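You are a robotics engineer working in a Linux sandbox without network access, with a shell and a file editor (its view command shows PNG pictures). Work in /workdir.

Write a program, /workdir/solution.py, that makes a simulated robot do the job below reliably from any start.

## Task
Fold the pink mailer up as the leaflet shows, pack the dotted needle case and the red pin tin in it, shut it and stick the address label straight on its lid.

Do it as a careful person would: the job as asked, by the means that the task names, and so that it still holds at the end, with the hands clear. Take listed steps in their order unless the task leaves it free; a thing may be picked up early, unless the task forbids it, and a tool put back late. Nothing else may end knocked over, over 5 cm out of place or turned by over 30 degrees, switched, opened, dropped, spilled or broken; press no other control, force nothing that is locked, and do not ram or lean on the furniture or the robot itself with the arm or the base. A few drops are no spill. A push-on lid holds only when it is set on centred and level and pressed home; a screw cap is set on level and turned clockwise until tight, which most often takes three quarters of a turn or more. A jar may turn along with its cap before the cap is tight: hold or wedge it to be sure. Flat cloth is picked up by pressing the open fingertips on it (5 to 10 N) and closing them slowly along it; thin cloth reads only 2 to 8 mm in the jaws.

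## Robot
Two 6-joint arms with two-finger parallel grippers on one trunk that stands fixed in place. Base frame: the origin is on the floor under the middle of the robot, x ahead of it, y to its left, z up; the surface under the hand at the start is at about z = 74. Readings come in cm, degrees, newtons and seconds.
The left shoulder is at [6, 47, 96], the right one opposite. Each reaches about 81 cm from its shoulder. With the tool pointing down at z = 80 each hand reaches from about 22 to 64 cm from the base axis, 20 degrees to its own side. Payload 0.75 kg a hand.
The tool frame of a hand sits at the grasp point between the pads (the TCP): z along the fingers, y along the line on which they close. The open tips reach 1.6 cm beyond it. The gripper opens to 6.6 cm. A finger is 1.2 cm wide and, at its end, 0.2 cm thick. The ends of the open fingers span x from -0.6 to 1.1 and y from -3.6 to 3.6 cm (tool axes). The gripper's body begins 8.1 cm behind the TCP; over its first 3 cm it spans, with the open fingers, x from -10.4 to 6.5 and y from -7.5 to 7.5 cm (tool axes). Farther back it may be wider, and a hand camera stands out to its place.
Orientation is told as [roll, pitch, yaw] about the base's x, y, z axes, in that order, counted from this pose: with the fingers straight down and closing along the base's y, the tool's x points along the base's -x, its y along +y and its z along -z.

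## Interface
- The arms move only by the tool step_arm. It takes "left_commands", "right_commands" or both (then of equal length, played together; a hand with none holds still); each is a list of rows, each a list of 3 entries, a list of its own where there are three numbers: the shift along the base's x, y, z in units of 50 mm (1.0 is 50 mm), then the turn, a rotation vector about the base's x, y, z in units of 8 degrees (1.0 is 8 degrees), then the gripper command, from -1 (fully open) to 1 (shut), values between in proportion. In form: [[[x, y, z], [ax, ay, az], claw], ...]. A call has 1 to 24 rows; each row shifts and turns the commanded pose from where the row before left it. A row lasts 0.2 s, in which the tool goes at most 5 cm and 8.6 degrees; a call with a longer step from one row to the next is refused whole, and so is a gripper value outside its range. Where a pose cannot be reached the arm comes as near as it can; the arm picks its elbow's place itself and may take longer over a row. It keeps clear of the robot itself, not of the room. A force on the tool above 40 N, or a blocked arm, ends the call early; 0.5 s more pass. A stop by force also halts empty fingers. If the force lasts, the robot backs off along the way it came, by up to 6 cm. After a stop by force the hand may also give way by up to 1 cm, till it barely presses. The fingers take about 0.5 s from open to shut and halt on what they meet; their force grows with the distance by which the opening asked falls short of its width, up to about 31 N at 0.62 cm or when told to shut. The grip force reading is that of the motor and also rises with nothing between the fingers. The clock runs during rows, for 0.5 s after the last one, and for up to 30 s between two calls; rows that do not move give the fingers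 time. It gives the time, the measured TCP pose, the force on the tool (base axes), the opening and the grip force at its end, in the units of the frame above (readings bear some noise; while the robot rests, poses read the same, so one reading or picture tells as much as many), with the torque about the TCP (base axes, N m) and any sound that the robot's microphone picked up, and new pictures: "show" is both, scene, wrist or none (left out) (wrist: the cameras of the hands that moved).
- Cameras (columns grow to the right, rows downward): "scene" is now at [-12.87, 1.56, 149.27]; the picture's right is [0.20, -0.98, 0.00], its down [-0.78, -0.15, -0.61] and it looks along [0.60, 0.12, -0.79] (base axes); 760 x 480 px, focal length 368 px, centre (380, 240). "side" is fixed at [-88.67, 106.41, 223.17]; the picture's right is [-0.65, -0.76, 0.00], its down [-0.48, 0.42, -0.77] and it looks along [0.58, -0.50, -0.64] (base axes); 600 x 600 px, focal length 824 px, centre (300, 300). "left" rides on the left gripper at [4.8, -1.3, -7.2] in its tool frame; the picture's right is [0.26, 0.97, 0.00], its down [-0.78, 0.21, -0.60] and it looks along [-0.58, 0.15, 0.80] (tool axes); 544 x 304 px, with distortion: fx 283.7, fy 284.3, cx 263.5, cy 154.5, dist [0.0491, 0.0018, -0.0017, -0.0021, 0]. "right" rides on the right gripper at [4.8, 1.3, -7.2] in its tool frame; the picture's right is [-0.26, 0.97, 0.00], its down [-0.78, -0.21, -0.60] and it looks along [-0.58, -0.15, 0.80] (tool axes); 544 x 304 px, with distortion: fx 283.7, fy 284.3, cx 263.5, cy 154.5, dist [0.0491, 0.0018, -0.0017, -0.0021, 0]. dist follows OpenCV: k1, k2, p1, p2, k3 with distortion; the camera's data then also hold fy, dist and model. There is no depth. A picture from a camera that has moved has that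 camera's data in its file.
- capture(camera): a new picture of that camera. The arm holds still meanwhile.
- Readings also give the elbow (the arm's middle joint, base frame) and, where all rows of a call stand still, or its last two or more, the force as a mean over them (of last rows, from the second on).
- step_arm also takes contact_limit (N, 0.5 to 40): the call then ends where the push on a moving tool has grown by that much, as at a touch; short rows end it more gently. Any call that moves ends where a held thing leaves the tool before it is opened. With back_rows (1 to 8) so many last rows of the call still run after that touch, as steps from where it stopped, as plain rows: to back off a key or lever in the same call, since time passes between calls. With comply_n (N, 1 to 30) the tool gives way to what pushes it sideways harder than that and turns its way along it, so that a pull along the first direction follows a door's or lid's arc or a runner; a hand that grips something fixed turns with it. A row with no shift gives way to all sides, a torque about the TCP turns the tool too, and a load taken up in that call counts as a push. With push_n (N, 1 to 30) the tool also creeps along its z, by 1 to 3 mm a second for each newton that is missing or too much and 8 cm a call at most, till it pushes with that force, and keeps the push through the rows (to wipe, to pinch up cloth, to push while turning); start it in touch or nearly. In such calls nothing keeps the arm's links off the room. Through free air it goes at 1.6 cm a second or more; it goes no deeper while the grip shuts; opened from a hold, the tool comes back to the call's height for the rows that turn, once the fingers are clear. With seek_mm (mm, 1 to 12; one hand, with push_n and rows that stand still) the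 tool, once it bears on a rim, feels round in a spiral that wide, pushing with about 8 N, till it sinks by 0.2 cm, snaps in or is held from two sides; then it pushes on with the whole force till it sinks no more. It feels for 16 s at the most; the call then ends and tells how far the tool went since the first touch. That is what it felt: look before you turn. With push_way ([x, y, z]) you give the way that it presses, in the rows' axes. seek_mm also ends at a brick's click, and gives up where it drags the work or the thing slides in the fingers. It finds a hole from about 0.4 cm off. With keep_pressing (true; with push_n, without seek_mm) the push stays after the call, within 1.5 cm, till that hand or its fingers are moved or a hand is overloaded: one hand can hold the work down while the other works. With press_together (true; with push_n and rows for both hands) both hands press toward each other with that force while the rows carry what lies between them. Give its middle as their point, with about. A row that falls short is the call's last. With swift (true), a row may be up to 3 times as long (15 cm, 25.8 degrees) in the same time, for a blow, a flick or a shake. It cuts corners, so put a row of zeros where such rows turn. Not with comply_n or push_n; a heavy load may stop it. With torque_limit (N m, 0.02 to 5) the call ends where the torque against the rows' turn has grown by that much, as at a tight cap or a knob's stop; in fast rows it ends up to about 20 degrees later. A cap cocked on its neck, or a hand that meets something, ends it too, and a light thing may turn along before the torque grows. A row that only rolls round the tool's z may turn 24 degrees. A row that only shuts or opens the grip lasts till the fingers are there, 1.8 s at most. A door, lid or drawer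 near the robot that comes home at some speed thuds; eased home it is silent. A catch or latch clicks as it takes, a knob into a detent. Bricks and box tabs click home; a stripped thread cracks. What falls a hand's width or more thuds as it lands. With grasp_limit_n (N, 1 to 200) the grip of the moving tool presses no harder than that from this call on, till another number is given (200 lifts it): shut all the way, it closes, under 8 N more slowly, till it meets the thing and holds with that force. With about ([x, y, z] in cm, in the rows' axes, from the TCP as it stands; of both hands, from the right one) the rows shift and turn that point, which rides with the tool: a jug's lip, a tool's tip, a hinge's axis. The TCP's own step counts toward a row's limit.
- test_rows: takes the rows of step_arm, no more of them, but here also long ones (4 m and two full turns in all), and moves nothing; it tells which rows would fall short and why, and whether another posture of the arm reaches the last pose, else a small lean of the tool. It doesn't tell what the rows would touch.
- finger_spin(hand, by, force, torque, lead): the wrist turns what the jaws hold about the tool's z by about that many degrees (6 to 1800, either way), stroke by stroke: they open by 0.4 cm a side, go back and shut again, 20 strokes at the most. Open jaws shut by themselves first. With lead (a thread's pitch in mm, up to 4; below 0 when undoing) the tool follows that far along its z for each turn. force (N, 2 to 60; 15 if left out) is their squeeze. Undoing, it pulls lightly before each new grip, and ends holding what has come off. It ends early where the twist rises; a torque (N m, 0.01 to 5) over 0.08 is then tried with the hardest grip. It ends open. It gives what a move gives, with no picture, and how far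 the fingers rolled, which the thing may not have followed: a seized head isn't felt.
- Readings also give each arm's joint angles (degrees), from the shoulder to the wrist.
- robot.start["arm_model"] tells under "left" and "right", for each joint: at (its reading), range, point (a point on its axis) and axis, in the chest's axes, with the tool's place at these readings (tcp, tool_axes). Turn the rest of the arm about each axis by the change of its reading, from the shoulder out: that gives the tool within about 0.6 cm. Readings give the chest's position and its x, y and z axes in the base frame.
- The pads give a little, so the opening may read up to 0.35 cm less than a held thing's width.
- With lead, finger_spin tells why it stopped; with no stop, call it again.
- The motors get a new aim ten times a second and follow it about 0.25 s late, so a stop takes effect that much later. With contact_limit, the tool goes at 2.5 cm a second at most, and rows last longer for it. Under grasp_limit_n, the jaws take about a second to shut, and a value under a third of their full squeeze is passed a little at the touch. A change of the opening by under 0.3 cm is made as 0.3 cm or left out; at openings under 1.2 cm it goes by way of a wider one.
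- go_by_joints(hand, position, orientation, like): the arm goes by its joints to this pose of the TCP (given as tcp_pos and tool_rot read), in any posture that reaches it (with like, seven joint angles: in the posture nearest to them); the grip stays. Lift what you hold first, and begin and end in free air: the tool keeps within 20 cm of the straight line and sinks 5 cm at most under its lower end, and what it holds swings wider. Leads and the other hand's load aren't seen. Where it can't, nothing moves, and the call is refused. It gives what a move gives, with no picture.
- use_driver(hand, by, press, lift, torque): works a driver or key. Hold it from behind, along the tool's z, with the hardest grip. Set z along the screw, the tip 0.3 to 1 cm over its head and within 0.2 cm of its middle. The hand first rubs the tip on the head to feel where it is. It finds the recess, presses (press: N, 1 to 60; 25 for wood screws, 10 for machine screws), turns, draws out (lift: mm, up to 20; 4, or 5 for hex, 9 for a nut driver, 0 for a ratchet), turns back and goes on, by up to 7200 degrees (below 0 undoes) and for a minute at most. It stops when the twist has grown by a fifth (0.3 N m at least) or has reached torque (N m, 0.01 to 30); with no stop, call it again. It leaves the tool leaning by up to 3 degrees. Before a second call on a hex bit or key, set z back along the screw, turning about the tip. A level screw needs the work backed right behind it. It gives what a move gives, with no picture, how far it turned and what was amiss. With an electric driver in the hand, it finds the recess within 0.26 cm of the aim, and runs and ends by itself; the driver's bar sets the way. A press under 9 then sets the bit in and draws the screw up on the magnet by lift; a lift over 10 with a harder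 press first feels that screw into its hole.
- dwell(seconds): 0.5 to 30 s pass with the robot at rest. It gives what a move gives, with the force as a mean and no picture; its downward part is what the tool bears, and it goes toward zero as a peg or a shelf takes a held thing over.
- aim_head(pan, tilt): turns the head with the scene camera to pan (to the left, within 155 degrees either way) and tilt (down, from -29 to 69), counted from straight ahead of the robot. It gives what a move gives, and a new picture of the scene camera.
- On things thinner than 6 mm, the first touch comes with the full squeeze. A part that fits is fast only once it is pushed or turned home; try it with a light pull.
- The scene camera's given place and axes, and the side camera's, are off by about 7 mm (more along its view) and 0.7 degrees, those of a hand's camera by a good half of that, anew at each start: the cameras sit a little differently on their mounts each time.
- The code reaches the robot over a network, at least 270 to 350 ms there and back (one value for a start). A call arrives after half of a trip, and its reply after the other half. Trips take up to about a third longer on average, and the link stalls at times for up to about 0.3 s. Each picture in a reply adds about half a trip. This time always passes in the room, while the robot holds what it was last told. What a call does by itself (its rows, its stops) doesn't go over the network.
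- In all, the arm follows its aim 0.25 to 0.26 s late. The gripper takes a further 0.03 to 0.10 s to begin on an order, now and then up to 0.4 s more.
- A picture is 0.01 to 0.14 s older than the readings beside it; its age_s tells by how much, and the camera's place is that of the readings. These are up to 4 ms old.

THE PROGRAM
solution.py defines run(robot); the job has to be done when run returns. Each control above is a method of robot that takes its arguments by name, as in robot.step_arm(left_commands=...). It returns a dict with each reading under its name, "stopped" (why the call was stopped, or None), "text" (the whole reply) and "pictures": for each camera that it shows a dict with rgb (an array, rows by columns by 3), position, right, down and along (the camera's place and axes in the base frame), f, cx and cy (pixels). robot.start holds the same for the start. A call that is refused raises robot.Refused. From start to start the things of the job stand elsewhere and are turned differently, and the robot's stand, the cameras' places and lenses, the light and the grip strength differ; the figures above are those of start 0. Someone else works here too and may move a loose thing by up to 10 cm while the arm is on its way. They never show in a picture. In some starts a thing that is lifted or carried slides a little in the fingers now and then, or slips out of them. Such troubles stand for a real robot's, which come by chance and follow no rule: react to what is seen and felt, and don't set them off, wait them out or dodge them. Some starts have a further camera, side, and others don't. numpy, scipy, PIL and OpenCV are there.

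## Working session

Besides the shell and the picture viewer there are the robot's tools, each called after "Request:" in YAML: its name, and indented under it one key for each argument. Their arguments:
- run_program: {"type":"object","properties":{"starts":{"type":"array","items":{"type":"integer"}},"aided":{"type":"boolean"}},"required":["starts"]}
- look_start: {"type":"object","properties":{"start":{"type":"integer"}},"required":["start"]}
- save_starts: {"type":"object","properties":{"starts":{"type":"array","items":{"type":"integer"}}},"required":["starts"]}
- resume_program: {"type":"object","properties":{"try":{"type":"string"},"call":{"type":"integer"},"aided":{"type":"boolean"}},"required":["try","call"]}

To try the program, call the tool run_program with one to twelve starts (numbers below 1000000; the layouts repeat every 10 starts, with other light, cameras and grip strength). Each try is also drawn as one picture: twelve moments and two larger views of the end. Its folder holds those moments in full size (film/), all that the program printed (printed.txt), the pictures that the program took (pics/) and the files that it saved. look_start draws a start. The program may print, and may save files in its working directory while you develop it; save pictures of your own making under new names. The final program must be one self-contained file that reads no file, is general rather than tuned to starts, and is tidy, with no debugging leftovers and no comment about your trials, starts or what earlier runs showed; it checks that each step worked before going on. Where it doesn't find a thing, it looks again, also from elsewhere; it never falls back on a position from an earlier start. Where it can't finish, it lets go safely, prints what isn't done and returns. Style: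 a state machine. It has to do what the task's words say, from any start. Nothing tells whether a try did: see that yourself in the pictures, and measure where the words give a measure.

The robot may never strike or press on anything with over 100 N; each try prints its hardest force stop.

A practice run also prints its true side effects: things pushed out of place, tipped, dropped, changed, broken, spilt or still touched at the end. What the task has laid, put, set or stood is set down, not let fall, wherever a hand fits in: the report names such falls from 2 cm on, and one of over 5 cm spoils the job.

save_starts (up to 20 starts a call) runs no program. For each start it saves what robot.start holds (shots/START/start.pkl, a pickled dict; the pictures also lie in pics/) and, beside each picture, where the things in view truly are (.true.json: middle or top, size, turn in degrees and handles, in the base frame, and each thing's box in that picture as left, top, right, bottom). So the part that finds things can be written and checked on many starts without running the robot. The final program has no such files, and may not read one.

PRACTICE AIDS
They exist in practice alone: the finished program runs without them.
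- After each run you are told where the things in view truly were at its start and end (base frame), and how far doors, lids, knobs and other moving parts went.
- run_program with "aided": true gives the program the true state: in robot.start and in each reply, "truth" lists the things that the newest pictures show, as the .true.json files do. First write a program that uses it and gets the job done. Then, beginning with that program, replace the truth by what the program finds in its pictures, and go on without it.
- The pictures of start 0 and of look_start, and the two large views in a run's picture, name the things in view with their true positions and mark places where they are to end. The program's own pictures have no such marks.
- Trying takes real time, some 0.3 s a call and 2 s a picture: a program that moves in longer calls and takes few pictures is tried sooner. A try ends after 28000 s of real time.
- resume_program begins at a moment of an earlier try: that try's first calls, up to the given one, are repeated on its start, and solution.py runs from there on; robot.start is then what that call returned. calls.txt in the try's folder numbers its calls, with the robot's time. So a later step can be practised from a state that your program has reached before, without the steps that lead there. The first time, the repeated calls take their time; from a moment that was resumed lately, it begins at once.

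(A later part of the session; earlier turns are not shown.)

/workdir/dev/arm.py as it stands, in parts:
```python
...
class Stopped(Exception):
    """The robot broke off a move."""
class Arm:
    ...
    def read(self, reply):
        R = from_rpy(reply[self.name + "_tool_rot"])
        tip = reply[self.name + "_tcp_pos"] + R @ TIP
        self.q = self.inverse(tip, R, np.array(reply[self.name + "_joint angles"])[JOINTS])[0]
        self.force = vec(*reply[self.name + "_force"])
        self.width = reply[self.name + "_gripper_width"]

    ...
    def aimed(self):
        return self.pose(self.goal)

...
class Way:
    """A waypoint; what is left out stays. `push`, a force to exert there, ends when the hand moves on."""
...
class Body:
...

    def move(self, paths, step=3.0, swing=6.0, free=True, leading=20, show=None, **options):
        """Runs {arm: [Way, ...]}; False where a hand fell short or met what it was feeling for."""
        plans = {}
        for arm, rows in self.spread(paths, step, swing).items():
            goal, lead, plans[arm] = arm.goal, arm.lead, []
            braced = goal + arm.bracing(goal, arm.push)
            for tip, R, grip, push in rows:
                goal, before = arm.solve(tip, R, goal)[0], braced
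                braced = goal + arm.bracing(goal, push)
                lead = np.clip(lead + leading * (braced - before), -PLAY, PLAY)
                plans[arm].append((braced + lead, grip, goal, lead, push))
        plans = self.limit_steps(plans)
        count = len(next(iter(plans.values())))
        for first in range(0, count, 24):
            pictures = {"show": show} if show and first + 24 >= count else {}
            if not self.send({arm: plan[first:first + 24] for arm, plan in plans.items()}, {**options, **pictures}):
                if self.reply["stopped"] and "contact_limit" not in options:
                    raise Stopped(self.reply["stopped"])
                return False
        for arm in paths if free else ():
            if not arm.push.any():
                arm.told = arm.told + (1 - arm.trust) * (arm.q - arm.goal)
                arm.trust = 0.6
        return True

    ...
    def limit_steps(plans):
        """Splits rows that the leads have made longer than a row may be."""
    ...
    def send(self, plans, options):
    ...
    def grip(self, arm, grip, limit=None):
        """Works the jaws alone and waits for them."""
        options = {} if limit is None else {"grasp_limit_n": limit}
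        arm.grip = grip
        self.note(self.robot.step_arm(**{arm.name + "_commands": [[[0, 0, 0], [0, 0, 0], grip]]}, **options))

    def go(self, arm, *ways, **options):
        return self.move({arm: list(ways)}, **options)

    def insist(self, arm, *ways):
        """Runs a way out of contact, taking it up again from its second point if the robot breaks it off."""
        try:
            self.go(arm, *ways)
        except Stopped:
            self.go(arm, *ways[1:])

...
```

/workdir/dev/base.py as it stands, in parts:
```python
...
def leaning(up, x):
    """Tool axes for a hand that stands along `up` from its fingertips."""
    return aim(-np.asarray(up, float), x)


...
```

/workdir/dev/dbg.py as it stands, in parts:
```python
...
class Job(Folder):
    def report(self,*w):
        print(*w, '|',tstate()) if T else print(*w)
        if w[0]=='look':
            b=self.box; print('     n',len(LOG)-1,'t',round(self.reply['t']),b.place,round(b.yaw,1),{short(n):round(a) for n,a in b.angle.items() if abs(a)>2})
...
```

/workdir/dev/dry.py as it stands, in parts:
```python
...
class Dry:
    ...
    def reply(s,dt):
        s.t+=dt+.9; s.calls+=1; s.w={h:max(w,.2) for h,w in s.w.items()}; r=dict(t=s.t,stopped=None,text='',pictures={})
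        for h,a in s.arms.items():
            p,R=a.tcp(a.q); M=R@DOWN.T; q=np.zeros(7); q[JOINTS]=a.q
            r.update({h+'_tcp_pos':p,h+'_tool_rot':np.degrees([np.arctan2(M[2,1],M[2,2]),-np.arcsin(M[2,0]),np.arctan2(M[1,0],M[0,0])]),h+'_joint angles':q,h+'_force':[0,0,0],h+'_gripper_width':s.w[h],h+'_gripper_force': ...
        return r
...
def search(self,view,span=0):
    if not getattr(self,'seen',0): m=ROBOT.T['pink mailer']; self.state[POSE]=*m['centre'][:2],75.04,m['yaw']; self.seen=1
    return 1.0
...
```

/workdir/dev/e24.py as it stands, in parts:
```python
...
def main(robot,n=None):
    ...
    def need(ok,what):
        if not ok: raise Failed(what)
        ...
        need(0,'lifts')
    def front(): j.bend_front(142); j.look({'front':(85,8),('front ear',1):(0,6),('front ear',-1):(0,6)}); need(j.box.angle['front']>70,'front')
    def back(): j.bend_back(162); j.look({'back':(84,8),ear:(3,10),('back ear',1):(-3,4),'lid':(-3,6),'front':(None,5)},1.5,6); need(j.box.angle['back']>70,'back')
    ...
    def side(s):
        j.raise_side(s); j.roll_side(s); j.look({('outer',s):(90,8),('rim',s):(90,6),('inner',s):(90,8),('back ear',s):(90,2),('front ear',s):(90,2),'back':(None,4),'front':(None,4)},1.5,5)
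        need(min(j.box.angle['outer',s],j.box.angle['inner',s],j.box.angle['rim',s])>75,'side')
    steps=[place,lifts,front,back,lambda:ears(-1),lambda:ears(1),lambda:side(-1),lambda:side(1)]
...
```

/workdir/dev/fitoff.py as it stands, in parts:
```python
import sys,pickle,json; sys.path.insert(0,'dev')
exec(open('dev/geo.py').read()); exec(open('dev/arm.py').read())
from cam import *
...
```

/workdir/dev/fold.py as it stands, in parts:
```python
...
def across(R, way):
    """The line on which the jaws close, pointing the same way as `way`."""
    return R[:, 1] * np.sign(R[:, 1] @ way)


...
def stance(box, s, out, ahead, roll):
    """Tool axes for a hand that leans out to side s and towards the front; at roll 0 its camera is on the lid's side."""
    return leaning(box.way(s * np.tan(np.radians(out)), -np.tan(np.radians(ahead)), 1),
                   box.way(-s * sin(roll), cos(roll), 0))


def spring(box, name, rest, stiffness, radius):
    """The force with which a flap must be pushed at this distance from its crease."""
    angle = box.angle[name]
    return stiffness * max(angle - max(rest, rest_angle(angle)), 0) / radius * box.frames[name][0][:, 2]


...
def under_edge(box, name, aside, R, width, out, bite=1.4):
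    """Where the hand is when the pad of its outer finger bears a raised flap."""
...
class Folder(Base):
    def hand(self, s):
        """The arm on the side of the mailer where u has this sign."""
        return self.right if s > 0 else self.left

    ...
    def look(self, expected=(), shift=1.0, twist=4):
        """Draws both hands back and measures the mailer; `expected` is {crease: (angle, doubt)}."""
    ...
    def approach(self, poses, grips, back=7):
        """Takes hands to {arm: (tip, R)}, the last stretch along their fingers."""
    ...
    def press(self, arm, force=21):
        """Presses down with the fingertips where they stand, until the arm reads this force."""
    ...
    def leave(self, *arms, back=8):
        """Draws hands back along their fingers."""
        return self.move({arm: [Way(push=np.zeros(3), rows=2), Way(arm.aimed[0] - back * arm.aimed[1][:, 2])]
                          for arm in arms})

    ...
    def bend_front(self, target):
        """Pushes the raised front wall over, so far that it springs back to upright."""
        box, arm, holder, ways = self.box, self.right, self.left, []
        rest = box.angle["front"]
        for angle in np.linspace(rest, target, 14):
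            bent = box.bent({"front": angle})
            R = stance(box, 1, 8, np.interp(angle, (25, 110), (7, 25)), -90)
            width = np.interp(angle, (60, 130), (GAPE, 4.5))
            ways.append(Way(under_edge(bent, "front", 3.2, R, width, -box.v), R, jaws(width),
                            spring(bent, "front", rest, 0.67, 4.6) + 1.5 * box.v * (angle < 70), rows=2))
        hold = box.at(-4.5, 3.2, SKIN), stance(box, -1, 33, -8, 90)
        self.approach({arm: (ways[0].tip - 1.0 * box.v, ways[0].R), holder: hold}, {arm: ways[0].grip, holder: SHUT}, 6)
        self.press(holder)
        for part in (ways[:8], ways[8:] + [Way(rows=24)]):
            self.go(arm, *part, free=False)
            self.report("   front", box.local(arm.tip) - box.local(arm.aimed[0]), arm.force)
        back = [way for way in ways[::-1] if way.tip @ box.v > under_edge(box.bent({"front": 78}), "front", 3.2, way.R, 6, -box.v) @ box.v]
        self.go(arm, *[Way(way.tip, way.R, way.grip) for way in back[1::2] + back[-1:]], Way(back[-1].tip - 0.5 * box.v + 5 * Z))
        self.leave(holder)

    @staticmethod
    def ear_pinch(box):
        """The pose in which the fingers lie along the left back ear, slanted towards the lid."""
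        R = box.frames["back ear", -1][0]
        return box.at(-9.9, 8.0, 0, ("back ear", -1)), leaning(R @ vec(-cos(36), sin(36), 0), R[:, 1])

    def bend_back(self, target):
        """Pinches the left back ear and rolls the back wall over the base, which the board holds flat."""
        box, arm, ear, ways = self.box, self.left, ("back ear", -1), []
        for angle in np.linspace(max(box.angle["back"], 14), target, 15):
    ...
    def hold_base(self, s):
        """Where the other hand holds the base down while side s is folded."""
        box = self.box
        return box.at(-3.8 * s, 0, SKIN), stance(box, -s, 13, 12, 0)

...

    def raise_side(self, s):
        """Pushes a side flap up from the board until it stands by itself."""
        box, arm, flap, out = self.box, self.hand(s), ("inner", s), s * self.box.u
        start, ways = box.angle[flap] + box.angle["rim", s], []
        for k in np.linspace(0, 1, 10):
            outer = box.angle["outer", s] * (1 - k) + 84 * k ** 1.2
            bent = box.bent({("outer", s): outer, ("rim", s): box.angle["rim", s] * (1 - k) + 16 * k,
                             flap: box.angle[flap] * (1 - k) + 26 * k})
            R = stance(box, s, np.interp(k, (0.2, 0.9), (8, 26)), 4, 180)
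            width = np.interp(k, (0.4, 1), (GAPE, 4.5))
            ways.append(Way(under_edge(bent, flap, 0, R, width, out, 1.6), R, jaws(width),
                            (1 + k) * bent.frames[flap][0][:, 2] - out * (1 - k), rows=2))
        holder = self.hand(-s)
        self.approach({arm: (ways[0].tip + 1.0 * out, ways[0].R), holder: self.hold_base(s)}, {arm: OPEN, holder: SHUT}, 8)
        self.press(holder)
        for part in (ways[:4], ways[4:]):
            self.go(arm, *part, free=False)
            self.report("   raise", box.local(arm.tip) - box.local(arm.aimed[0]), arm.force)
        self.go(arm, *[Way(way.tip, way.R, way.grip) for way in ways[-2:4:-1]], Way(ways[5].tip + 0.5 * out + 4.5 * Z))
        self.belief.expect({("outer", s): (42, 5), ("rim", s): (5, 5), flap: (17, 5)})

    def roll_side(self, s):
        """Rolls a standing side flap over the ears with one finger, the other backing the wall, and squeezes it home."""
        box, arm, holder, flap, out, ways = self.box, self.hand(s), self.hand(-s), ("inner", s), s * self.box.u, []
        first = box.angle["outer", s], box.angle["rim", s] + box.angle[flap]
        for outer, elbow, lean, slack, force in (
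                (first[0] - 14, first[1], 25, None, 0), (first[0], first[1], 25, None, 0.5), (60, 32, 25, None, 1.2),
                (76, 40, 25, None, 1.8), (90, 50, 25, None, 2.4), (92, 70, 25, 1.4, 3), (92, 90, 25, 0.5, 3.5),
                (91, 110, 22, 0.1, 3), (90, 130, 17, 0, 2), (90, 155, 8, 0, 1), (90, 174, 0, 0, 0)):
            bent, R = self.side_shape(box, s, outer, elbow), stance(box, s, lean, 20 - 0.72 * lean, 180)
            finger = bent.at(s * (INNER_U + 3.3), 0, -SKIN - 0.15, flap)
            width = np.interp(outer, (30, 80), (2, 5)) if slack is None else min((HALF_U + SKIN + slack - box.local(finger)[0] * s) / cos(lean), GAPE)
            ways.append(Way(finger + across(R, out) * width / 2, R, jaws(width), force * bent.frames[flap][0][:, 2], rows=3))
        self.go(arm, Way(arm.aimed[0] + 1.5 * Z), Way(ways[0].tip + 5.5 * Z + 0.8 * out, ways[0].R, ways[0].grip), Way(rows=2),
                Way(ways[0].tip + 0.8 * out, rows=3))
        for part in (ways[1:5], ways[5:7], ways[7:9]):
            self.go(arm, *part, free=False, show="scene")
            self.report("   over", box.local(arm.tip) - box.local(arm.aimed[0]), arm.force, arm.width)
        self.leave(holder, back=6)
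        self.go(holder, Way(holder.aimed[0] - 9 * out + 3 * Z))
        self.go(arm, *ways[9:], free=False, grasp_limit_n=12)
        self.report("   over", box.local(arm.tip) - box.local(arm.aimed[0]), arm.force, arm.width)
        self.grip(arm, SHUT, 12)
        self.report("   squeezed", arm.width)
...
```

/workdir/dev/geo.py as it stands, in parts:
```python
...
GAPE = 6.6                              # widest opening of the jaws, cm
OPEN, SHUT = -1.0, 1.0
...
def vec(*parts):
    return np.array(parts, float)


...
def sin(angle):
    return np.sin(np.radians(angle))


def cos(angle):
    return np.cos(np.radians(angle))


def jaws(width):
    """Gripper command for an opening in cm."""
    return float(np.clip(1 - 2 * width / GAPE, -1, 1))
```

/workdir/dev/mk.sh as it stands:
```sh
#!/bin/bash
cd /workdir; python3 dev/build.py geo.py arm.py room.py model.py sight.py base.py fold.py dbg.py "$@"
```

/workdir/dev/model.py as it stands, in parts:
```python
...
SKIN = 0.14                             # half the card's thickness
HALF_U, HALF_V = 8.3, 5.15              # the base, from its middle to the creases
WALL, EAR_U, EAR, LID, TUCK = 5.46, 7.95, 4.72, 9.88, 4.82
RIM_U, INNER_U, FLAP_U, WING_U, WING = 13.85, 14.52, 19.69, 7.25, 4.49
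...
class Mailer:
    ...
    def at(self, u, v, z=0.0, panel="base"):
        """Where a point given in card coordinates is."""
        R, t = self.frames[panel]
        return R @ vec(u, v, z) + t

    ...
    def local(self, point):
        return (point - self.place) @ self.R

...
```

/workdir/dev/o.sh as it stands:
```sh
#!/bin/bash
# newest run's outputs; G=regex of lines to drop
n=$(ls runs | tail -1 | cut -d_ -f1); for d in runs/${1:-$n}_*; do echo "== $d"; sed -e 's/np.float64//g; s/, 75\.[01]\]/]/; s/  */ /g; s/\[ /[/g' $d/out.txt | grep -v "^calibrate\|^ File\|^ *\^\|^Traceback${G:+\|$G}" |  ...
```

```bash
cd /workdir; dev/o.sh
```

```text
== runs/037_start6
model restored 2 52 178.6 178.6
## stage 2
 press [0. 0. -7.57] [-3.7 8.1 19.5] | M[34.8, -0.6]-92/0 FW=22 LBE=42 LIW=16
 front [0.22 0.72 -0.15] [-5. 0.2 1.9] | M[35.2, -0.9]-89/0 FW=86 LBE=42 LIW=16
 front [0.55 0.98 -0.19] [-5.8 -3.1 9.6] | M[35.4, -1.0]-87/0 FW=142 LBE=42 LFE=-16 LIW=16 RFE=-16
look 1.0 | M[35.4, -1.0]-87/0 FW=83 LBE=42 LFE=-2 LIW=16 RFE=-2 RIW=16
 n 10 t 212 [35.7 -1.15 75.17] -87.2 {'front': 83, 'Ri': 17, 'Li': 17, 'Lbe': 42}
## stage 3
 pinch 0.2 | M[34.9, -0.7]-91/0 BW=6 LBE=42 LFE=-2 LIW=16 RFE=-2 RIW=16
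 roll [0.06 0.05 0.01] [0.64 1.9 0.5 ] [2.9 -1. -1.1] 0.2 | M[34.1, -0.3, 75.5]-96/5 BW=80 LBE=10 LFE=-2 LIW=16 RIW=16
 roll [0.23 0.08 0.38] [0.23 2.18 1.31] [3.1 -3.8 17.1] 0.38 | M[32.9, -0.9, 75.6]-94/3 BW=144 LBE=-26 LFE=-2 LIW=17 LOW=3 RBE=-20 RIW=16
look 0.99 | M[34.0, -0.7]-95/0 LBE=5 LFE=-2 LIW=17 RBE=-7 RIW=16
 n 21 t 253 [34.28 -0.89 75.16] -95.2 {'front': 83, 'back': 83, 'Ri': 17, 'Rbe': -7, 'Li': 18, 'Lbe': 5}
## stage 4
 press [0. 0. -15.92] [-1.2 -1.6 21.2] | M[34.0, -0.7]-95/0 BW=83 FW=82 LBE=5 LIW=17 RBE=-7 RFE=-2
 ear [0.19 0.12 0.05] [2.5 -1. -1.3] | M[34.0, -0.7]-95/0 BW=82 FW=82 LBE=104 LFE=-2 RBE=-7 RFE=-2
 ear [0.18 0.25 0.2 ] [-0.6 2.7 3.7] | M[34.0, -0.7]-95/0 BW=76 FW=82 LBE=150 LFE=-2 RBE=-7 RFE=-2
 ear [0.2 0.01 0.02] [-2. 3.3 1.3] | M[34.0, -0.7]-95/0 BW=76 FW=82 LBE=85 LFE=99 LIW=17 RBE=-7 RFE=-2
 ear [-0.02 -0.01 -0.19] [-0.1 0.2 1.7] | M[34.0, -0.7]-95/0 BW=76 FW=79 LBE=85 LFE=145 RBE=-7 RFE=-2
look 1.0 | M[34.0, -0.7]-95/0 LBE=85 LFE=82 LIW=17 RFE=-2 RIW=16
 n 33 t 298 [34.31 -0.89 75.15] -95.2 {'front': 78, 'back': 77, 'Ri': 17, 'Rbe': -7, 'Li': 18, 'Lfe': 82, 'Lbe': 85}
## stage 5
 press [0. 0. -10.73] [-4.5 5.2 23.4] | M[34.0, -0.7]-95/0 BW=76 FW=78 LBE=85 LFE=82 RBE=-7 RIW=16
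 ear [-0.01 -0.24 0.03] [-0.5 -1.5 1.9] | M[34.0, -0.8]-95/0 BW=80 FW=78 LBE=85 LFE=82 RBE=96 RFE=-2
 ear [-0.08 -0.23 -0.08] [-1.8 -3.1 0.4] | M[34.1, -0.8]-95/0 BW=77 FW=78 LBE=85 LFE=82 RBE=146 RFE=-2
 ear [-0.07 -0.24 0.13] [-1.6 -2.5 0.9] | M[34.1, -0.8]-95/0 BW=75 FW=82 LBE=85 LFE=82 RBE=83 RFE=98 RIW=16
 ear [-0.07 0.08 0.03] [-1.1 -1.4 1.7] | M[34.1, -0.8]-95/0 BW=75 FW=78 LBE=85 LFE=82 RBE=83 RFE=145
look 0.99 | M[34.1, -0.8]-95/0 LBE=85 LFE=82 LIW=17 RBE=83 RFE=82 RIW=16
 n 44 t 341 [34.38 -1.01 75.15] -95.3 {'front': 77, 'back': 76, 'Ri': 17, 'Rfe': 82, 'Rbe': 83, 'Li': 19, 'Lfe': 82, 'Lbe': 85}
## stage 6
 press [0. 0. -10.05] [-5.5 -7.4 22.4] | M[34.1, -0.8]-95/0 BW=75 FW=77 LBE=85 LFE=82 LIW=17 RBE=83 RFE=82
 raise [0.04 0.05 0.01] [0. 1.1 -2.9] | M[34.1, -0.8]-95/0 BW=75 FW=77 LBE=85 LFE=82 LIW=32 LOW=14 LWT=10 RBE=83 RFE=82
 raise [0.05 -0.21 -0.31] [-2.4 2.7 0.7] | M[34.1, -0.8]-95/0 BW=75 FW=77 LFE=89 LIW=29 LOW=88 LWT=8 RBE=83 RFE=82
 over [-0.22 -0.21 -0.32] [-2.1 3.7 -0.1] 5.03 | M[34.2, -0.7]-95/0 FW=76 LBE=102 LFE=103 LIW=33 LOW=93 LWT=12 RBE=83 RFE=82
 over [-0.4 -0.17 -0.49] [-2.5 2.8 3.9] 5.12 | M[34.2, -0.7]-95/0 BW=75 FW=76 LBE=100 LFE=102 LIW=69 LOW=93 LWT=28 RBE=83 RFE=82
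 over [-0.24 -0.05 -0.24] [-1.3 2.5 2.7] 3.65 | M[34.2, -0.7]-95/0 BW=75 FW=76 LBE=88 LFE=88 LIW=107 LOW=87 LWT=25 RBE=83 RFE=82
 over [0.29 -0.01 0.33] [-2. 0.2 4.9] 2.02 | M[34.2, -0.8]-95/0 BW=76 FW=77 LBE=90 LFE=90 LIW=124 LOW=90 LWT=34 RFE=82 RIW=16
 squeezed 2.0 | M[34.2, -0.8]-95/0 BW=76 FW=77 LBE=90 LFE=90 LIW=124 LOW=90 LWT=35 RFE=82 RIW=16
 squeezed 1.65 | M[34.2, -0.8]-95/0 BW=76 FW=77 LBE=90 LFE=90 LIW=124 LOW=90 LWT=40 RFE=82 RIW=16
 pressed 1.27 [1.8 -2.3 13.6] | M[34.2, -0.8]-95/0 BW=77 FW=77 LBE=90 LFE=90 LIW=123 LOW=90 LWT=47 RFE=82 RIW=16
 open 2.75 [1.2 -1.3 -1.5] | M[34.2, -0.4]-96/0 BW=77 FW=77 LBE=89 LFE=89 LIW=115 LOW=89 LWT=35 RFE=82 RIW=16
EXC Failed('stop') [('main', 1312), ('<lambda>', 1310), ('side', 1308), ('roll_side', 1215)]
real 392
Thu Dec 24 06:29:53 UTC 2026
```

```bash
cd /workdir; python3 - <<'E'
s=open('dev/fold.py').read()
s=s.replace('''spring(bent, "front", rest, 0.67, 4.6) + 1.5 * box.v * (angle < 70), rows=2))''','''spring(bent, "front", rest, 0.67, 4.6) * (0.7, 0.7, 1) + 1.5 * box.v * (angle < 70)
                            - 0.4 * max(angle - 142, 0) * Z, rows=2))''')
s=s.replace("under_edge(bent, \"front\", 3.2, R, width, -box.v)","under_edge(bent, \"front\", 2.6, R, width, -box.v)").replace('box.bent({"front": 78}), "front", 3.2','box.bent({"front": 84}), "front", 2.6')
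s=s.replace("""        self.press(holder)
        for part in (ways[:8], ways[8:]""","""        self.press(holder, 25)
        for part in (ways[:8], ways[8:]""")
s=s.replace('''    def roll_side(self, s):''','''    def hold_back_wall(self, s):
        """Pinches the back ear of side s and pulls the back wall upright by it."""
        box, arm, ear, ways = self.box, self.hand(s), ("back ear", s), []
        for wall in np.linspace(box.angle["back"], 91, 3):
            bent = box.bent({"back": wall})
            R = bent.frames[ear][0]
            ways.append(Way(bent.at(s * (EAR_U + 3.5), HALF_V + 2.2, 0, ear),
                            leaning(R @ vec(s * sin(30), cos(30), 0), -s * R[:, 0]), push=-1.5 * len(ways) * Z, rows=3))
        self.approach({arm: (ways[0].tip, ways[0].R)}, {arm: jaws(2.6)}, 5)
        self.grip(arm, SHUT)
        self.report("   wall ear", arm.width)
        self.go(arm, *ways[1:], free=False)
        self.report("   wall held", box.local(arm.tip) - box.local(arm.aimed[0]), arm.force)

    def roll_side(self, s):''')
a=s.index("        for part in (ways[1:5], ways[5:7], ways[7:9]):")
s=s[:a]+'''        for part in (ways[1:5], ways[5:7]):
            self.go(arm, *part, free=False)
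            self.report("   over", box.local(arm.tip) - box.local(arm.aimed[0]), arm.force, arm.width)
        self.leave(holder, back=8)
        self.hold_back_wall(-s)
        for part in (ways[7:9], ways[9:]):
            self.go(arm, *part, free=False, grasp_limit_n=12)
            self.report("   over", box.local(arm.tip) - box.local(arm.aimed[0]), arm.force, arm.width)
        self.grip(arm, SHUT, 12)
        self.report("   squeezed", arm.width)
        self.go(arm, Way(push=-6 * Z, rows=4), free=False)
        self.report("   pressed", arm.width, arm.force)
        self.grip(arm, SHUT, 25)
        self.report("   squeezed", arm.width)
        self.go(arm, Way(push=-12 * Z, rows=8), free=False, show="both")
        self.report("   pressed", arm.width, arm.force)
        self.insist(arm, Way(push=np.zeros(3)), Way(grip=jaws(5), rows=5))
        self.report("   open", arm.width, arm.force)
        self.leave(arm, back=7)
        self.report("   left")
        self.insist(holder, Way(push=np.zeros(3)), Way(grip=jaws(2.6), rows=4))
        self.leave(holder, back=6)
'''
open('dev/fold.py','w').write(s)
s=open('dev/e24.py').read()
s=s.replace("j.bend_front(142); j.look({'front':(85,8),('front ear',1):(0,6),('front ear',-1):(0,6)})","j.bend_front(153); j.look({'front':(91,8),('front ear',1):(-15,10),('front ear',-1):(-15,10)})")
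s=s.replace("        need(min(j.box.angle['outer',s]","        need('DRY' in globals() or T['pink mailer %s inner wall'%('left' if s<0 else 'right')]['now']>85 and T['pink mailer %s outer wall'%('left' if s<0 else 'right')]['now']>80,'side')\n        need(min(j.box.angle['outer',s]")
open('dev/e24.py','w').write(s)
E
dev/mk.sh e24.py runs/032_start6/ck2_52.pkl; python3 dev/dry.py 6 2>&1| grep "\[[a-z_]*:\|##\|Err\|line" | grep -A19 "stage [26]" | uniq -f1 | cut -c1-170
```

```text
## stage 2
    [bend_front:1087] l finger-('back ear', -1) 0.5 @6
    [bend_front:1088] l finger-('back ear', -1) 0.5 @0
    [bend_front:1093] l finger-('back ear', -1) 0.5 @0; r finger-front 0.6 @1
    [bend_front:1094] l finger-('back ear', -1) 0.5 @0
## stage 3
    [bend_back:1116] l rail-('inner', -1) 0.0 @6
    [bend_back:1118] l rail-('inner', -1) 0.5 @0
## stage 4
    [bend_ears:1150] r finger-front 0.2 @4
    [bend_ears:1152] r finger-front 0.2 @0
--
## stage 6
    [raise_side:1178] r finger-front 0.2 @4
    [raise_side:1179] r finger-front 0.2 @0
    [raise_side:1181] r finger-front 0.2 @0; hands 0.3 @5
    [roll_side:1215] r finger-front 0.2 @0
    [hold_back_wall:1197] r finger-('front ear', 1) -0.0 @1
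    [roll_side:1220] r finger-('front ear', 1) -0.0 @0
    [roll_side:1220] l d405-tuck 0.3 @0; r finger-('front ear', 1) -0.0 @0; hands -0.3 @1; l finger-('outer', -1) -0.0 @1
    [roll_side:1224] l finger-('front ear', -1) 0.3 @0; hands -0.3 @0
    [roll_side:1232] hands -0.3 @0
    [insist:306] r finger-('front ear', 1) -0.0 @0; r finger-front 0.6 @1
```

```bash
cd /workdir; python3 - <<'E'
s=open('dev/fold.py').read()
s=s.replace("bent.at(s * (EAR_U + 3.5), HALF_V + 2.2, 0, ear)","bent.at(s * (EAR_U + 3.1), HALF_V + 2.9, 0, ear)").replace("vec(s * sin(30), cos(30), 0)","vec(s * sin(26), cos(26), 0)")
s=s.replace("(90, 155, 8, 0, 1), (90, 174, 0, 0, 0))","(89, 155, 9, 0, 1), (87, 174, 4, 0, 0))").replace("20 - 0.72 * lean","24 - 0.75 * lean")
s=s.replace("box.at(-3.8 * s, 0, SKIN), stance(box, -s, 13, 12, 0)","box.at(-3.8 * s, 0.3, SKIN), stance(box, -s, 13, 11, 0)")
open('dev/fold.py','w').write(s)
E
dev/mk.sh e24.py runs/032_start6/ck2_52.pkl; python3 dev/dry.py 6 2>&1| grep "\[[a-z_]*:\|##\|Err\|line" | grep -A12 "stage [6]" | uniq -f1 | cut -c1-170
```

```text
## stage 6
    [raise_side:1178] r finger-front 0.6 @4
    [raise_side:1179] r finger-front 0.6 @0
    [raise_side:1181] r finger-front 0.6 @0; hands 0.2 @5
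    [roll_side:1215] r finger-front 0.6 @0
    [hold_back_wall:1197] r finger-('front ear', 1) 0.6 @1
```

Request:
resume_program:
  try: "032_start6"
  call: 52
  aided: true

```text
start 6: the program ran to its end; ended at 397 s after 66 calls; force stops 0; side effects: none; picture: runs/038_start6/film.png
truly, at the start (base frame, cm): pink mailer middle [29.6, -3.6, 75.0], turned -91.0 degrees; dotted needle case middle [46.8, 23.9, 75.7], turned -99.0 degrees; pink mailer inside top [30.0, -3.6, 75.2], turned -91.0 degrees; red pin tin middle [29.1, 20.5, 75.7], turned -108.0 degrees; address label middle [36.5, -32.8, 82.4], turned -91.0 degrees; pink mailer right outer wall middle [29.4, -14.7, 75.0], turned to 0.0 degrees (shut 90.0, open 0.0); pink mailer right back ear middle [37.1, -14.0, 75.0], turned to 0.0 degrees (shut 90.0, open 0.0); pink mailer right wall top middle [29.3, -17.8, 75.0], turned to -0.0 degrees (shut 90.0, open 0.0); pink mailer right inner wall middle [29.2, -20.8, 75.0], turned to -0.0 degrees (shut 90.0, open 0.0); pink mailer back wall middle [37.5, -3.8, 75.0], turned to -0.0 degrees (shut 90.0, open 0.0); black project board middle [36.6, -3.7, 74.4], turned -91.0 degrees; pink mailer right front ear middle [21.6, -13.6, 75.0], turned to -0.0 degrees (shut 90.0, open 0.0); pink mailer right lid wing middle [45.1, -13.1, 75.0], turned to 0.0 degrees (shut 90.0, open 0.0); pink mailer left inner wall middle [30.0, 13.6, 75.0], turned to -0.0 degrees (shut 90.0, open 0.0); pink mailer left wall top middle [30.0, 10.6, 75.0], turned to -0.0 degrees (shut 90.0, open 0.0); pink mailer left outer wall middle [29.9, 7.5, 75.0], turned to 0.0 degrees (shut 90.0, open 0.0)
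truly, at the end (base frame, cm): pink mailer middle [34.9, -1.6, 75.0], turned -91.0 degrees; dotted needle case middle [46.8, 23.9, 75.7], turned -99.0 degrees; pink mailer inside top [35.3, -1.6, 75.2], turned -91.0 degrees; red pin tin middle [28.8, 21.7, 75.7], turned -96.0 degrees; address label middle [36.5, -32.8, 82.4], turned -91.0 degrees; pink mailer left wall top middle [35.1, 10.1, 79.7], turned to 36.4 degrees (shut 90.0, open 0.0); pink mailer left inner wall middle [35.1, 7.7, 81.1], turned to 67.6 degrees (shut 90.0, open 0.0); pink mailer right lid wing middle [40.7, -11.0, 85.6], turned to 0.6 degrees (shut 90.0, open 0.0); pink mailer left lid wing middle [41.1, 7.4, 85.6], turned to 0.6 degrees (shut 90.0, open 0.0); pink mailer right inner wall middle [34.5, -18.7, 75.9], turned to 16.1 degrees (shut 90.0, open 0.0); pink mailer left outer wall middle [35.1, 8.4, 77.2], turned to 51.5 degrees (shut 90.0, open 0.0); pink mailer right wall top middle [34.6, -15.8, 75.1], turned to 0.1 degrees (shut 90.0, open 0.0); pink mailer left front ear middle [31.9, 6.7, 77.8], turned to 82.7 degrees (shut 90.0, open 0.0); pink mailer right front ear middle [31.5, -9.8, 77.8], turned to 83.0 degrees (shut 90.0, open 0.0); pink mailer left back ear middle [38.2, 6.4, 77.9], turned to 86.0 degrees (shut 90.0, open 0.0); pink mailer right outer wall middle [34.6, -12.7, 75.1], turned to 0.6 degrees (shut 90.0, open 0.0)
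truly, parts that move: pink mailer right outer wall turns from 90 (shut) to 0 (open) degrees: 0 at the start, -0.5 to 0.6 on the way, 0.6 at the end; pink mailer right back ear turns from 90 (shut) to 0 (open) degrees: 0 at the start, -22.4 to 148.1 on the way, 82.7 at the end; pink mailer right wall top turns from 90 (shut) to 0 (open) degrees: -0 at the start, -0 to 0.4 on the way, 0.1 at the end; pink mailer right inner wall turns from 90 (shut) to 0 (open) degrees: -0 at the start, -0 to 16.5 on the way, 16.1 at the end; pink mailer back wall turns from 90 (shut) to 0 (open) degrees: -0 at the start, -0.2 to 146.1 on the way, 77.1 at the end; pink mailer right front ear turns from 90 (shut) to 0 (open) degrees: -0 at the start, -72.2 to 146.3 on the way, 83 at the end; pink mailer right lid wing turns from 90 (shut) to 0 (open) degrees: 0 at the start, 0 to 0.7 on the way, 0.6 at the end; pink mailer left inner wall turns from 90 (shut) to 0 (open) degrees: -0 at the start, -0 to 115.7 on the way, 67.6 at the end
```

```bash
cd /workdir; dev/o.sh
```

```text
== runs/038_start6
model restored 2 52 178.6 178.6
## stage 2
 press [0. 0. -10.65] [-1.8 5. 23.5] | M[34.8, -0.6]-92/0 FW=22 LBE=42 LIW=16
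 front [0.02 0.35 -0.1 ] [-3.5 0.5 2.3] | M[35.0, -0.8]-90/0 FW=92 LBE=42 LIW=16
 front [0.34 0.43 -0.59] [-0.7 2. 13.2] | M[35.0, -0.8]-90/0 FW=159 LBE=42 LFE=-72 LIW=16 RFE=-72
look 0.94 | M[35.0, -0.8]-90/0 LBE=42 LFE=-38 LIW=16 RFE=-38 RIW=16
 n 10 t 213 [35.32 -0.92 75.17] -90.1 {'front': 90, 'Ri': 17, 'Rfe': -36, 'Li': 17, 'Lfe': -34, 'Lbe': 42}
## stage 3
 pinch 0.2 | M[34.5, -0.5]-94/0 BW=5 LBE=42 LFE=-38 LIW=16 RFE=-38 RIW=16
 roll [0.06 0.06 -0.07] [0.43 2.06 0.59] [3.2 -1.3 -1.4] 0.2 | M[34.0, -0.1, 75.5]-97/5 BW=79 LBE=9 LFE=-38 LIW=16 RIW=16
 roll [0.16 -0.06 0.47] [0.27 2.3 0.95] [3.4 -4.6 17.6] 0.25 | M[32.3, -0.5, 77.0]-97/11 BW=146 LBE=-38 LFE=-38 LIW=18 LOW=10 RBE=-22 RIW=16
look 0.94 | M[34.7, -1.4]-91/0 LBE=2 LFE=-38 LIW=17 RBE=-9 RFE=-38 RIW=16
 n 21 t 253 [34.95 -1.62 75.17] -90.8 {'front': 90, 'back': 84, 'Ri': 17, 'Rfe': -36, 'Rbe': -7, 'Li': 18, 'Lfe': -35}
## stage 4
 press [0. 0. -12.9] [-1.6 -2.2 19.9] | M[34.7, -1.4]-91/0 BW=84 FW=92 LBE=2 LIW=17 RBE=-9 RFE=-38
 ear [0.17 -0.15 -0.05] [0. 0.9 1.7] | M[34.7, -1.4]-91/0 BW=83 FW=92 LBE=102 LFE=-38 RBE=-9 RFE=-38
 ear [0.25 0.31 0.3 ] [-1. 2.4 5.2] | M[34.7, -1.4]-91/0 BW=76 FW=92 LBE=152 RBE=-9 RFE=-38
 ear [-0.01 -0.21 0.04] [-1.6 2.1 1.4] | M[34.7, -1.4]-91/0 BW=77 FW=93 LBE=86 LFE=85 LIW=17 RBE=-8 RFE=-38
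 ear [0.15 0.04 -0.03] [-0.9 2.4 1.4] | M[34.7, -1.4]-91/0 BW=77 FW=88 LBE=86 LFE=146 RBE=-8 RFE=-38
look 0.98 | M[34.7, -1.4]-91/0 LBE=86 LFE=83 LIW=17 RFE=-38 RIW=16
 n 32 t 298 [34.99 -1.58 75.17] -90.7 {'front': 88, 'back': 78, 'Ri': 17, 'Rfe': -36, 'Rbe': -8, 'Li': 18, 'Lfe': 82, 'Lbe': 86}
## stage 5
 press [0. 0. -9.07] [-4.5 8.1 23. ] | M[34.7, -1.4]-91/0 BW=77 FW=87 LBE=86 LFE=83 RBE=-8 RIW=16
 ear [-0.14 -0.12 -0.06] [0.9 0.1 -1.9] | M[34.7, -1.5]-91/0 BW=80 FW=87 LBE=86 LFE=83 RBE=98 RFE=-38
 ear [-0.12 -0.12 -0.06] [-1.6 -1.7 0.6] | M[34.7, -1.5]-91/0 BW=78 FW=87 LBE=86 LFE=83 RBE=148
 ear [-0.15 -0.17 0.2 ] [-1.6 -2. 1.3] | M[34.8, -1.5]-91/0 BW=77 FW=91 LBE=86 LFE=83 RBE=84 RFE=88 RIW=16
 ear [-0.15 0.01 0.1 ] [-0.2 -1.4 2.1] | M[34.8, -1.5]-91/0 BW=77 FW=87 LBE=86 LFE=83 RBE=84 RFE=146
look 1.0 | M[34.8, -1.6]-91/0 LFE=83 LIW=17 RBE=84 RFE=83 RIW=16
 n 43 t 342 [35.07 -1.74 75.16] -90.8 {'front': 88, 'back': 78, 'lid': -2, 'Ri': 17, 'Rfe': 83, 'Rbe': 84, 'Li': 19, 'Lfe': 83, 'Lbe': 86}
## stage 6
 press [0. 0. -11.1] [-3.6 -3.3 19.4] | M[34.8, -1.5]-91/0 BW=77 FW=87 LBE=86 LFE=83 LIW=17 RBE=84 RFE=83
 raise [0.04 -0.02 0.01] [0.8 1.8 -1.1] | M[34.8, -1.5]-91/0 BW=77 FW=87 LBE=86 LFE=83 LIW=33 LOW=13 LWT=10 RBE=84 RFE=83
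 raise [0.16 -0.12 -0.26] [-2.7 2.9 1.8] | M[34.8, -1.5]-91/0 BW=77 FW=86 LIW=33 LOW=86 LWT=9 RBE=84 RFE=83
 over [-0.3 -0.09 -0.48] [-1.9 3.9 1. ] 5.0 | M[34.8, -1.5]-91/0 BW=77 FW=85 LBE=90 LFE=90 LIW=38 LOW=90 LWT=14 RBE=84 RFE=83
 over [-0.32 -0.04 -0.57] [-1.5 3.1 3.6] 5.1 | M[34.8, -1.5]-91/0 BW=77 FW=85 LBE=91 LFE=90 LIW=57 LOW=90 LWT=42 RBE=84 RFE=83
 wall ear 0.2 | M[34.9, -1.6]-91/0 LBE=90 LFE=90 LIW=57 LOW=90 LWT=43 RBE=83 RFE=83
 wall held [0.05 -0.16 -0.09] [-0.6 1. 8.4] | M[34.9, -1.6]-92/0 LBE=90 LFE=90 LIW=56 LOW=90 LWT=43 RBE=82 RFE=83
 over [-0.25 0.02 -0.34] [-1.1 1.5 2.2] 3.6 | M[34.9, -1.6]-92/0 LBE=89 LFE=89 LIW=71 LOW=85 LWT=65 RBE=82 RFE=83
 over [0.04 0.14 -0.17] [-1. 1.5 2.7] 1.2 | M[34.9, -1.6]-92/0 LBE=90 LFE=90 LIW=112 LOW=90 LWT=64 RBE=82 RFE=83
 squeezed 0.9 | M[34.9, -1.6]-92/0 LBE=90 LFE=90 LIW=116 LOW=90 LWT=64 RBE=82 RFE=83
 pressed 0.9 [2.1 -2.4 9.4] | M[34.9, -1.6]-92/0 LBE=90 LFE=90 LIW=116 LOW=90 LWT=64 RBE=82 RFE=83
 squeezed 0.88 | M[34.9, -1.6]-92/0 LBE=90 LFE=90 LIW=115 LOW=90 LWT=64 RBE=82 RFE=83
 pressed 0.88 [3. -3.9 16.1] | M[34.9, -1.6]-92/0 LBE=90 LFE=90 LIW=115 LOW=90 LWT=64 RBE=82 RFE=83
 open 5.0 [0.9 -2.6 -2. ] | M[34.9, -1.6]-92/0 LBE=89 LFE=89 LIW=98 LOW=87 LWT=51 RBE=82 RFE=83
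 left | M[34.8, -1.6]-91/0 LFE=83 LIW=68 LOW=52 LWT=36 RBE=82 RFE=83
look 0.79 | M[34.9, -1.6]-91/0 LBE=86 LFE=83 LIW=68 LOW=52 LWT=36 RFE=83 RIW=16
 n 66 t 396 [35.09 -1.78 75.15] -91.0 {'front': 87, 'back': 85, 'lid': -3, 'Ri': 17, 'Rfe': 83, 'Rbe': 83, 'Lo': 101, 'Lr': 106, 'Li': 94, 'Lfe': 90, 'Lbe': 90}
EXC Failed('side') [('main', 1333), ('<lambda>', 1331), ('side', 1329), ('need', 1297)]
real 343
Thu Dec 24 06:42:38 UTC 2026
```

```bash
cd /workdir; ls runs/038_start6/*.pkl; python3 - <<'E'
s=open('dev/fold.py').read()
a=s.index("    @staticmethod\n    def side_shape"); b=s.index("    def raise_side")
s=s[:a]+s[b:]
a=s.index("        first = box.angle[\"outer\", s], box"); b=s.index("        self.go(arm, Way(arm.aimed[0] + 1.5 * Z)")
s=s[:a]+'''        first = box.angle["outer", s], box.angle["rim", s], box.angle[flap]
        for *angles, reach, lean, slack, force in (
                (first[0] - 14, *first[1:], 3.3, 25, None, 0), (*first, 3.3, 25, None, 0.5), (60, 8, 24, 3.1, 25, None, 1.2),
                (76, 10, 30, 2.8, 25, None, 1.8), (90, 14, 36, 2.3, 25, None, 2.8), (91, 30, 40, 1.8, 25, 0.7, 4.5),
                (91, 50, 42, 1.6, 25, 0.2, 6), (90, 72, 44, 1.7, 22, 0.1, 7), (90, 90, 48, 2.1, 17, 0, 6),
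                (89, 92, 66, 2.9, 9, 0, 3), (87, 92, 84, 3.8, 4, 0, 0)):
            bent = box.bent(dict(zip((("outer", s), ("rim", s), flap), angles)))
            R = stance(box, s, lean, 24 - 0.75 * lean, 180)
            finger = bent.at(s * (INNER_U + reach), 0, -SKIN - 0.15, flap)
            width = (np.interp(angles[0], (30, 80), (2, 5)) if slack is None else
                     min((HALF_U + SKIN + slack - box.local(finger)[0] * s) / cos(lean), GAPE))
            push = force * bent.frames[flap][0][:, 2] if slack is None else -force * Z - 3 * Z * (angles[1] > 80)
            ways.append(Way(finger + across(R, out) * width / 2, R, jaws(width), push, rows=3))
'''+s[b:]
s=s.replace("for part in (ways[7:9], ways[9:]):","for part in (ways[7:8], ways[8:9], ways[9:10], ways[10:]):").replace("self.go(arm, *part, free=False, grasp_limit_n=12)","self.go(arm, *part, free=False)")
s=s.replace('''        self.grip(arm, SHUT, 12)
        self.report("   squeezed", arm.width)
        self.go(arm, Way(push=-6 * Z, rows=4), free=False)
        self.report("   pressed", arm.width, arm.force)
        self.grip(arm, SHUT, 25)
''','''        self.go(arm, Way(push=-12 * Z, rows=5), free=False)
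        self.report("   pressed", arm.width, arm.force)
        self.grip(arm, SHUT, 15)
''').replace("Way(grip=jaws(5), rows=5))","Way(grip=jaws(5), rows=5))\n        self.grip(arm, jaws(5), 200)")
open('dev/fold.py','w').write(s)
E
sed -i 's/j.bend_front(153)/j.bend_front(150)/' dev/e24.py; dev/mk.sh e24.py runs/038_start6/ck6_*.pkl; python3 dev/dry.py 6 2>&1| grep "\[[a-z_]*:\|##\|Err\|line" | grep -A14 "stage [6]" | uniq -f1 | cut -c1-170
```

```text
runs/038_start6/ck3_62.pkl
runs/038_start6/ck4_73.pkl
runs/038_start6/ck5_84.pkl
runs/038_start6/ck6_95.pkl
runs/038_start6/log.pkl
## stage 6
    [raise_side:1174] r finger-front 0.6 @4
    [raise_side:1175] r finger-front 0.6 @0
    [raise_side:1177] r finger-front 0.6 @0; hands 0.2 @5
    [roll_side:1215] r finger-front 0.6 @0
    [hold_back_wall:1193] r finger-('front ear', 1) 0.6 @1
    [roll_side:1220] r finger-('front ear', 1) 0.6 @0
```

```bash
cd /workdir; sed -n '50,56p;93,100p' runs/038_start6/calls.txt | cut -c1-120; grep -c . runs/038_start6/calls.txt
```

```text
50 173.5 s step_arm
51 177.4 s step_arm
52 178.6 s step_arm
53 184.8 s step_arm
54 187.0 s step_arm
55 188.3 s step_arm
56 192.4 s step_arm
93 336.0 s step_arm
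94 337.9 s step_arm
95 341.6 s step_arm
96 347.0 s step_arm
97 348.2 s step_arm
98 350.7 s step_arm
99 354.0 s step_arm
100 356.0 s step_arm
118
```

Request:
resume_program:
  try: "038_start6"
  call: 95
  aided: true

```text
start 6: the program ran to its end; ended at 375 s after 14 calls; force stops 0; side effects: order box right back ear is still touched; order box left inner is still touched; picture: runs/039_start6/film.png
truly, at the start (base frame, cm): pink mailer middle [29.6, -3.6, 75.0], turned -91.0 degrees; dotted needle case middle [46.8, 23.9, 75.7], turned -99.0 degrees; pink mailer inside top [30.0, -3.6, 75.2], turned -91.0 degrees; red pin tin middle [29.1, 20.5, 75.7], turned -108.0 degrees; address label middle [36.5, -32.8, 82.4], turned -91.0 degrees; pink mailer right outer wall middle [29.4, -14.7, 75.0], turned to 0.0 degrees (shut 90.0, open 0.0); pink mailer right back ear middle [37.1, -14.0, 75.0], turned to 0.0 degrees (shut 90.0, open 0.0); pink mailer right wall top middle [29.3, -17.8, 75.0], turned to -0.0 degrees (shut 90.0, open 0.0); pink mailer right inner wall middle [29.2, -20.8, 75.0], turned to -0.0 degrees (shut 90.0, open 0.0); pink mailer back wall middle [37.5, -3.8, 75.0], turned to -0.0 degrees (shut 90.0, open 0.0); black project board middle [36.6, -3.7, 74.4], turned -91.0 degrees; pink mailer right front ear middle [21.6, -13.6, 75.0], turned to -0.0 degrees (shut 90.0, open 0.0); pink mailer right lid wing middle [45.1, -13.1, 75.0], turned to 0.0 degrees (shut 90.0, open 0.0); pink mailer left inner wall middle [30.0, 13.6, 75.0], turned to -0.0 degrees (shut 90.0, open 0.0); pink mailer left wall top middle [30.0, 10.6, 75.0], turned to -0.0 degrees (shut 90.0, open 0.0); pink mailer left outer wall middle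 [29.9, 7.5, 75.0], turned to 0.0 degrees (shut 90.0, open 0.0)
truly, at the end (base frame, cm): pink mailer middle [34.8, -1.6, 75.0], turned -91.0 degrees; dotted needle case middle [46.8, 23.9, 75.7], turned -99.0 degrees; pink mailer inside top [35.2, -1.6, 75.2], turned -91.0 degrees; red pin tin middle [28.8, 21.7, 75.7], turned -96.0 degrees; address label middle [36.5, -32.8, 82.4], turned -91.0 degrees; pink mailer left wall top middle [35.0, 6.5, 80.5], turned to 95.9 degrees (shut 90.0, open 0.0); pink mailer left outer wall middle [35.0, 6.8, 77.8], turned to 88.6 degrees (shut 90.0, open 0.0); pink mailer left inner wall middle [35.0, 4.8, 78.2], turned to 54.0 degrees (shut 90.0, open 0.0); pink mailer right back ear middle [37.5, -10.0, 77.6], turned to 82.3 degrees (shut 90.0, open 0.0); pink mailer left front ear middle [31.9, 6.5, 77.8], turned to 89.2 degrees (shut 90.0, open 0.0); pink mailer left back ear middle [37.9, 6.3, 77.6], turned to 89.4 degrees (shut 90.0, open 0.0); pink mailer right front ear middle [31.4, -9.8, 77.8], turned to 83.0 degrees (shut 90.0, open 0.0); pink mailer right outer wall middle [34.5, -12.7, 75.1], turned to 0.4 degrees (shut 90.0, open 0.0); pink mailer right wall top middle [34.4, -15.8, 75.1], turned to 0.1 degrees (shut 90.0, open 0.0); pink mailer right lid wing middle [39.5, -10.9, 85.6], turned to 0.6 degrees (shut 90.0, open 0.0); black project board middle [36.7, -3.8, 74.4], turned -91.0 degrees
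truly, parts that move: pink mailer right outer wall turns from 90 (shut) to 0 (open) degrees: 0 at the start, -0.5 to 0.4 on the way, 0.4 at the end; pink mailer right back ear turns from 90 (shut) to 0 (open) degrees: 0 at the start, -22.4 to 148.1 on the way, 82.3 at the end; pink mailer right wall top turns from 90 (shut) to 0 (open) degrees: -0 at the start, -0 to 0.4 on the way, 0.1 at the end; pink mailer right inner wall turns from 90 (shut) to 0 (open) degrees: -0 at the start, -0 to 16.5 on the way, 16.1 at the end; pink mailer back wall turns from 90 (shut) to 0 (open) degrees: -0 at the start, -0.2 to 146.1 on the way, 77 at the end; pink mailer right front ear turns from 90 (shut) to 0 (open) degrees: -0 at the start, -72.2 to 146.3 on the way, 83 at the end; pink mailer right lid wing turns from 90 (shut) to 0 (open) degrees: 0 at the start, 0 to 0.7 on the way, 0.6 at the end; pink mailer left inner wall turns from 90 (shut) to 0 (open) degrees: -0 at the start, -0 to 54.3 on the way, 54 at the end
```

```bash
cd /workdir; dev/o.sh | sed 's/M\[[^ ]* [^ ]*\/0//'
```

```text
== runs/039_start6
model restored 6 95 341.6 341.6
## stage 6
 press [0. 0. -10.5] [-5. -4.7 18.2] |  BW=77 FW=87 LBE=86 LFE=83 LIW=17 RBE=84 RFE=83
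 raise [0.15 -0.02 0.12] [0.9 0.6 -1.4] |  BW=77 FW=87 LBE=86 LFE=83 LIW=34 LOW=13 LWT=10 RBE=84 RFE=83
 raise [0.22 -0.11 -0.23] [-2.3 3.6 1. ] |  BW=77 FW=86 LIW=35 LOW=85 LWT=10 RBE=84 RFE=83
 over [-0.06 -0.14 -0.34] [-1.8 4.1 2.9] 5.03 |  BW=77 FW=85 LBE=90 LFE=90 LIW=38 LOW=90 LWT=13 RBE=84 RFE=83
 over [-0.18 -0.14 -0.61] [-1.5 1.5 5.2] 2.88 |  BW=77 FW=85 LBE=90 LFE=89 LIW=47 LOW=89 LWT=58 RBE=84 RFE=83
 wall ear 0.2 |  LBE=92 LFE=89 LIW=44 LOW=89 LWT=62 RBE=83 RFE=83
 wall held [0.01 -0.17 -0.13] [0. 0.8 5.4] |  LBE=89 LFE=89 LIW=42 LOW=89 LWT=63 RBE=82 RFE=83
 over [-0.13 -0.28 -0.67] [-1.2 2.3 6.2] 2.7 |  LBE=89 LFE=89 LIW=50 LOW=85 LWT=79 RBE=82 RFE=83
 ! 14 stopped in row 3 (left hand): the held thing left the tool; the commanded pose is now the measured one
EXC Stopped('stopped in row 3 (left hand): the held thing left the tool; the commanded pose is now the measured one') [('main', 1332), ('<lambda>', 1330), ('side', 1327), ('roll_side', 1220), ('go', 3
real 91
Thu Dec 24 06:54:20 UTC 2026
```

```bash
cd /workdir; python3 - <<'E'
s=open('dev/arm.py').read()
a=s.index("        plans = self.limit_steps(plans)\n        count"); b=s.index("        for arm in paths if free else ():")
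s=s[:a]+'''        slips = 0
        while any(plans.values()):
            plans, done = self.limit_steps(plans), 24
            pictures = {"show": show} if show and all(len(plan) <= 24 for plan in plans.values()) else {}
            if not self.send({arm: plan[:24] for arm, plan in plans.items()}, {**options, **pictures}):
                stop = self.reply["stopped"] or ""
                if "held thing" in stop and not holding and slips < 6:
                    done, slips = int(re.search(r"row (\\d+)|$", stop).group(1) or 1) - 1, slips + 1
                elif stop and ("contact_limit" not in options or "held thing" in stop):
                    raise Stopped(stop)
                else:
                    return False
            plans = {arm: plan[done:] for arm, plan in plans.items()}
'''+s[b:]
s=s.replace("free=True, leading=20, show=None, **options):\n        \"\"\"Runs {arm: [Way, ...]}; False where a hand fell short or met what it was feeling for.\"\"\"","free=True, leading=20, holding=False, show=None, **options):\n        \"\"\"Runs {arm: [Way, ...]}; False where a hand fell short or met what it was feeling for.\n\n        Unless a hand is `holding` something, the move goes on when card slides off the fingers.\n        \"\"\"")
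open('dev/arm.py','w').write(s)
E
dev/mk.sh e24.py runs/038_start6/ck6_*.pkl; python3 dev/dry.py 6 2>&1| tail -2
```

```text
     n -1 t 468 [36.4 -0.8 75. ] -90.0 {'front': 91, 'back': 84, 'lid': -3, 'Ro': 90, 'Rr': 90, 'Ri': 90, 'Rfe': 90, 'Rbe': 90, 'Lo': 90, 'Lr': 90, 'Li': 90, 'Lfe': 90, 'Lbe': 90}
sim time 468 calls 189
```

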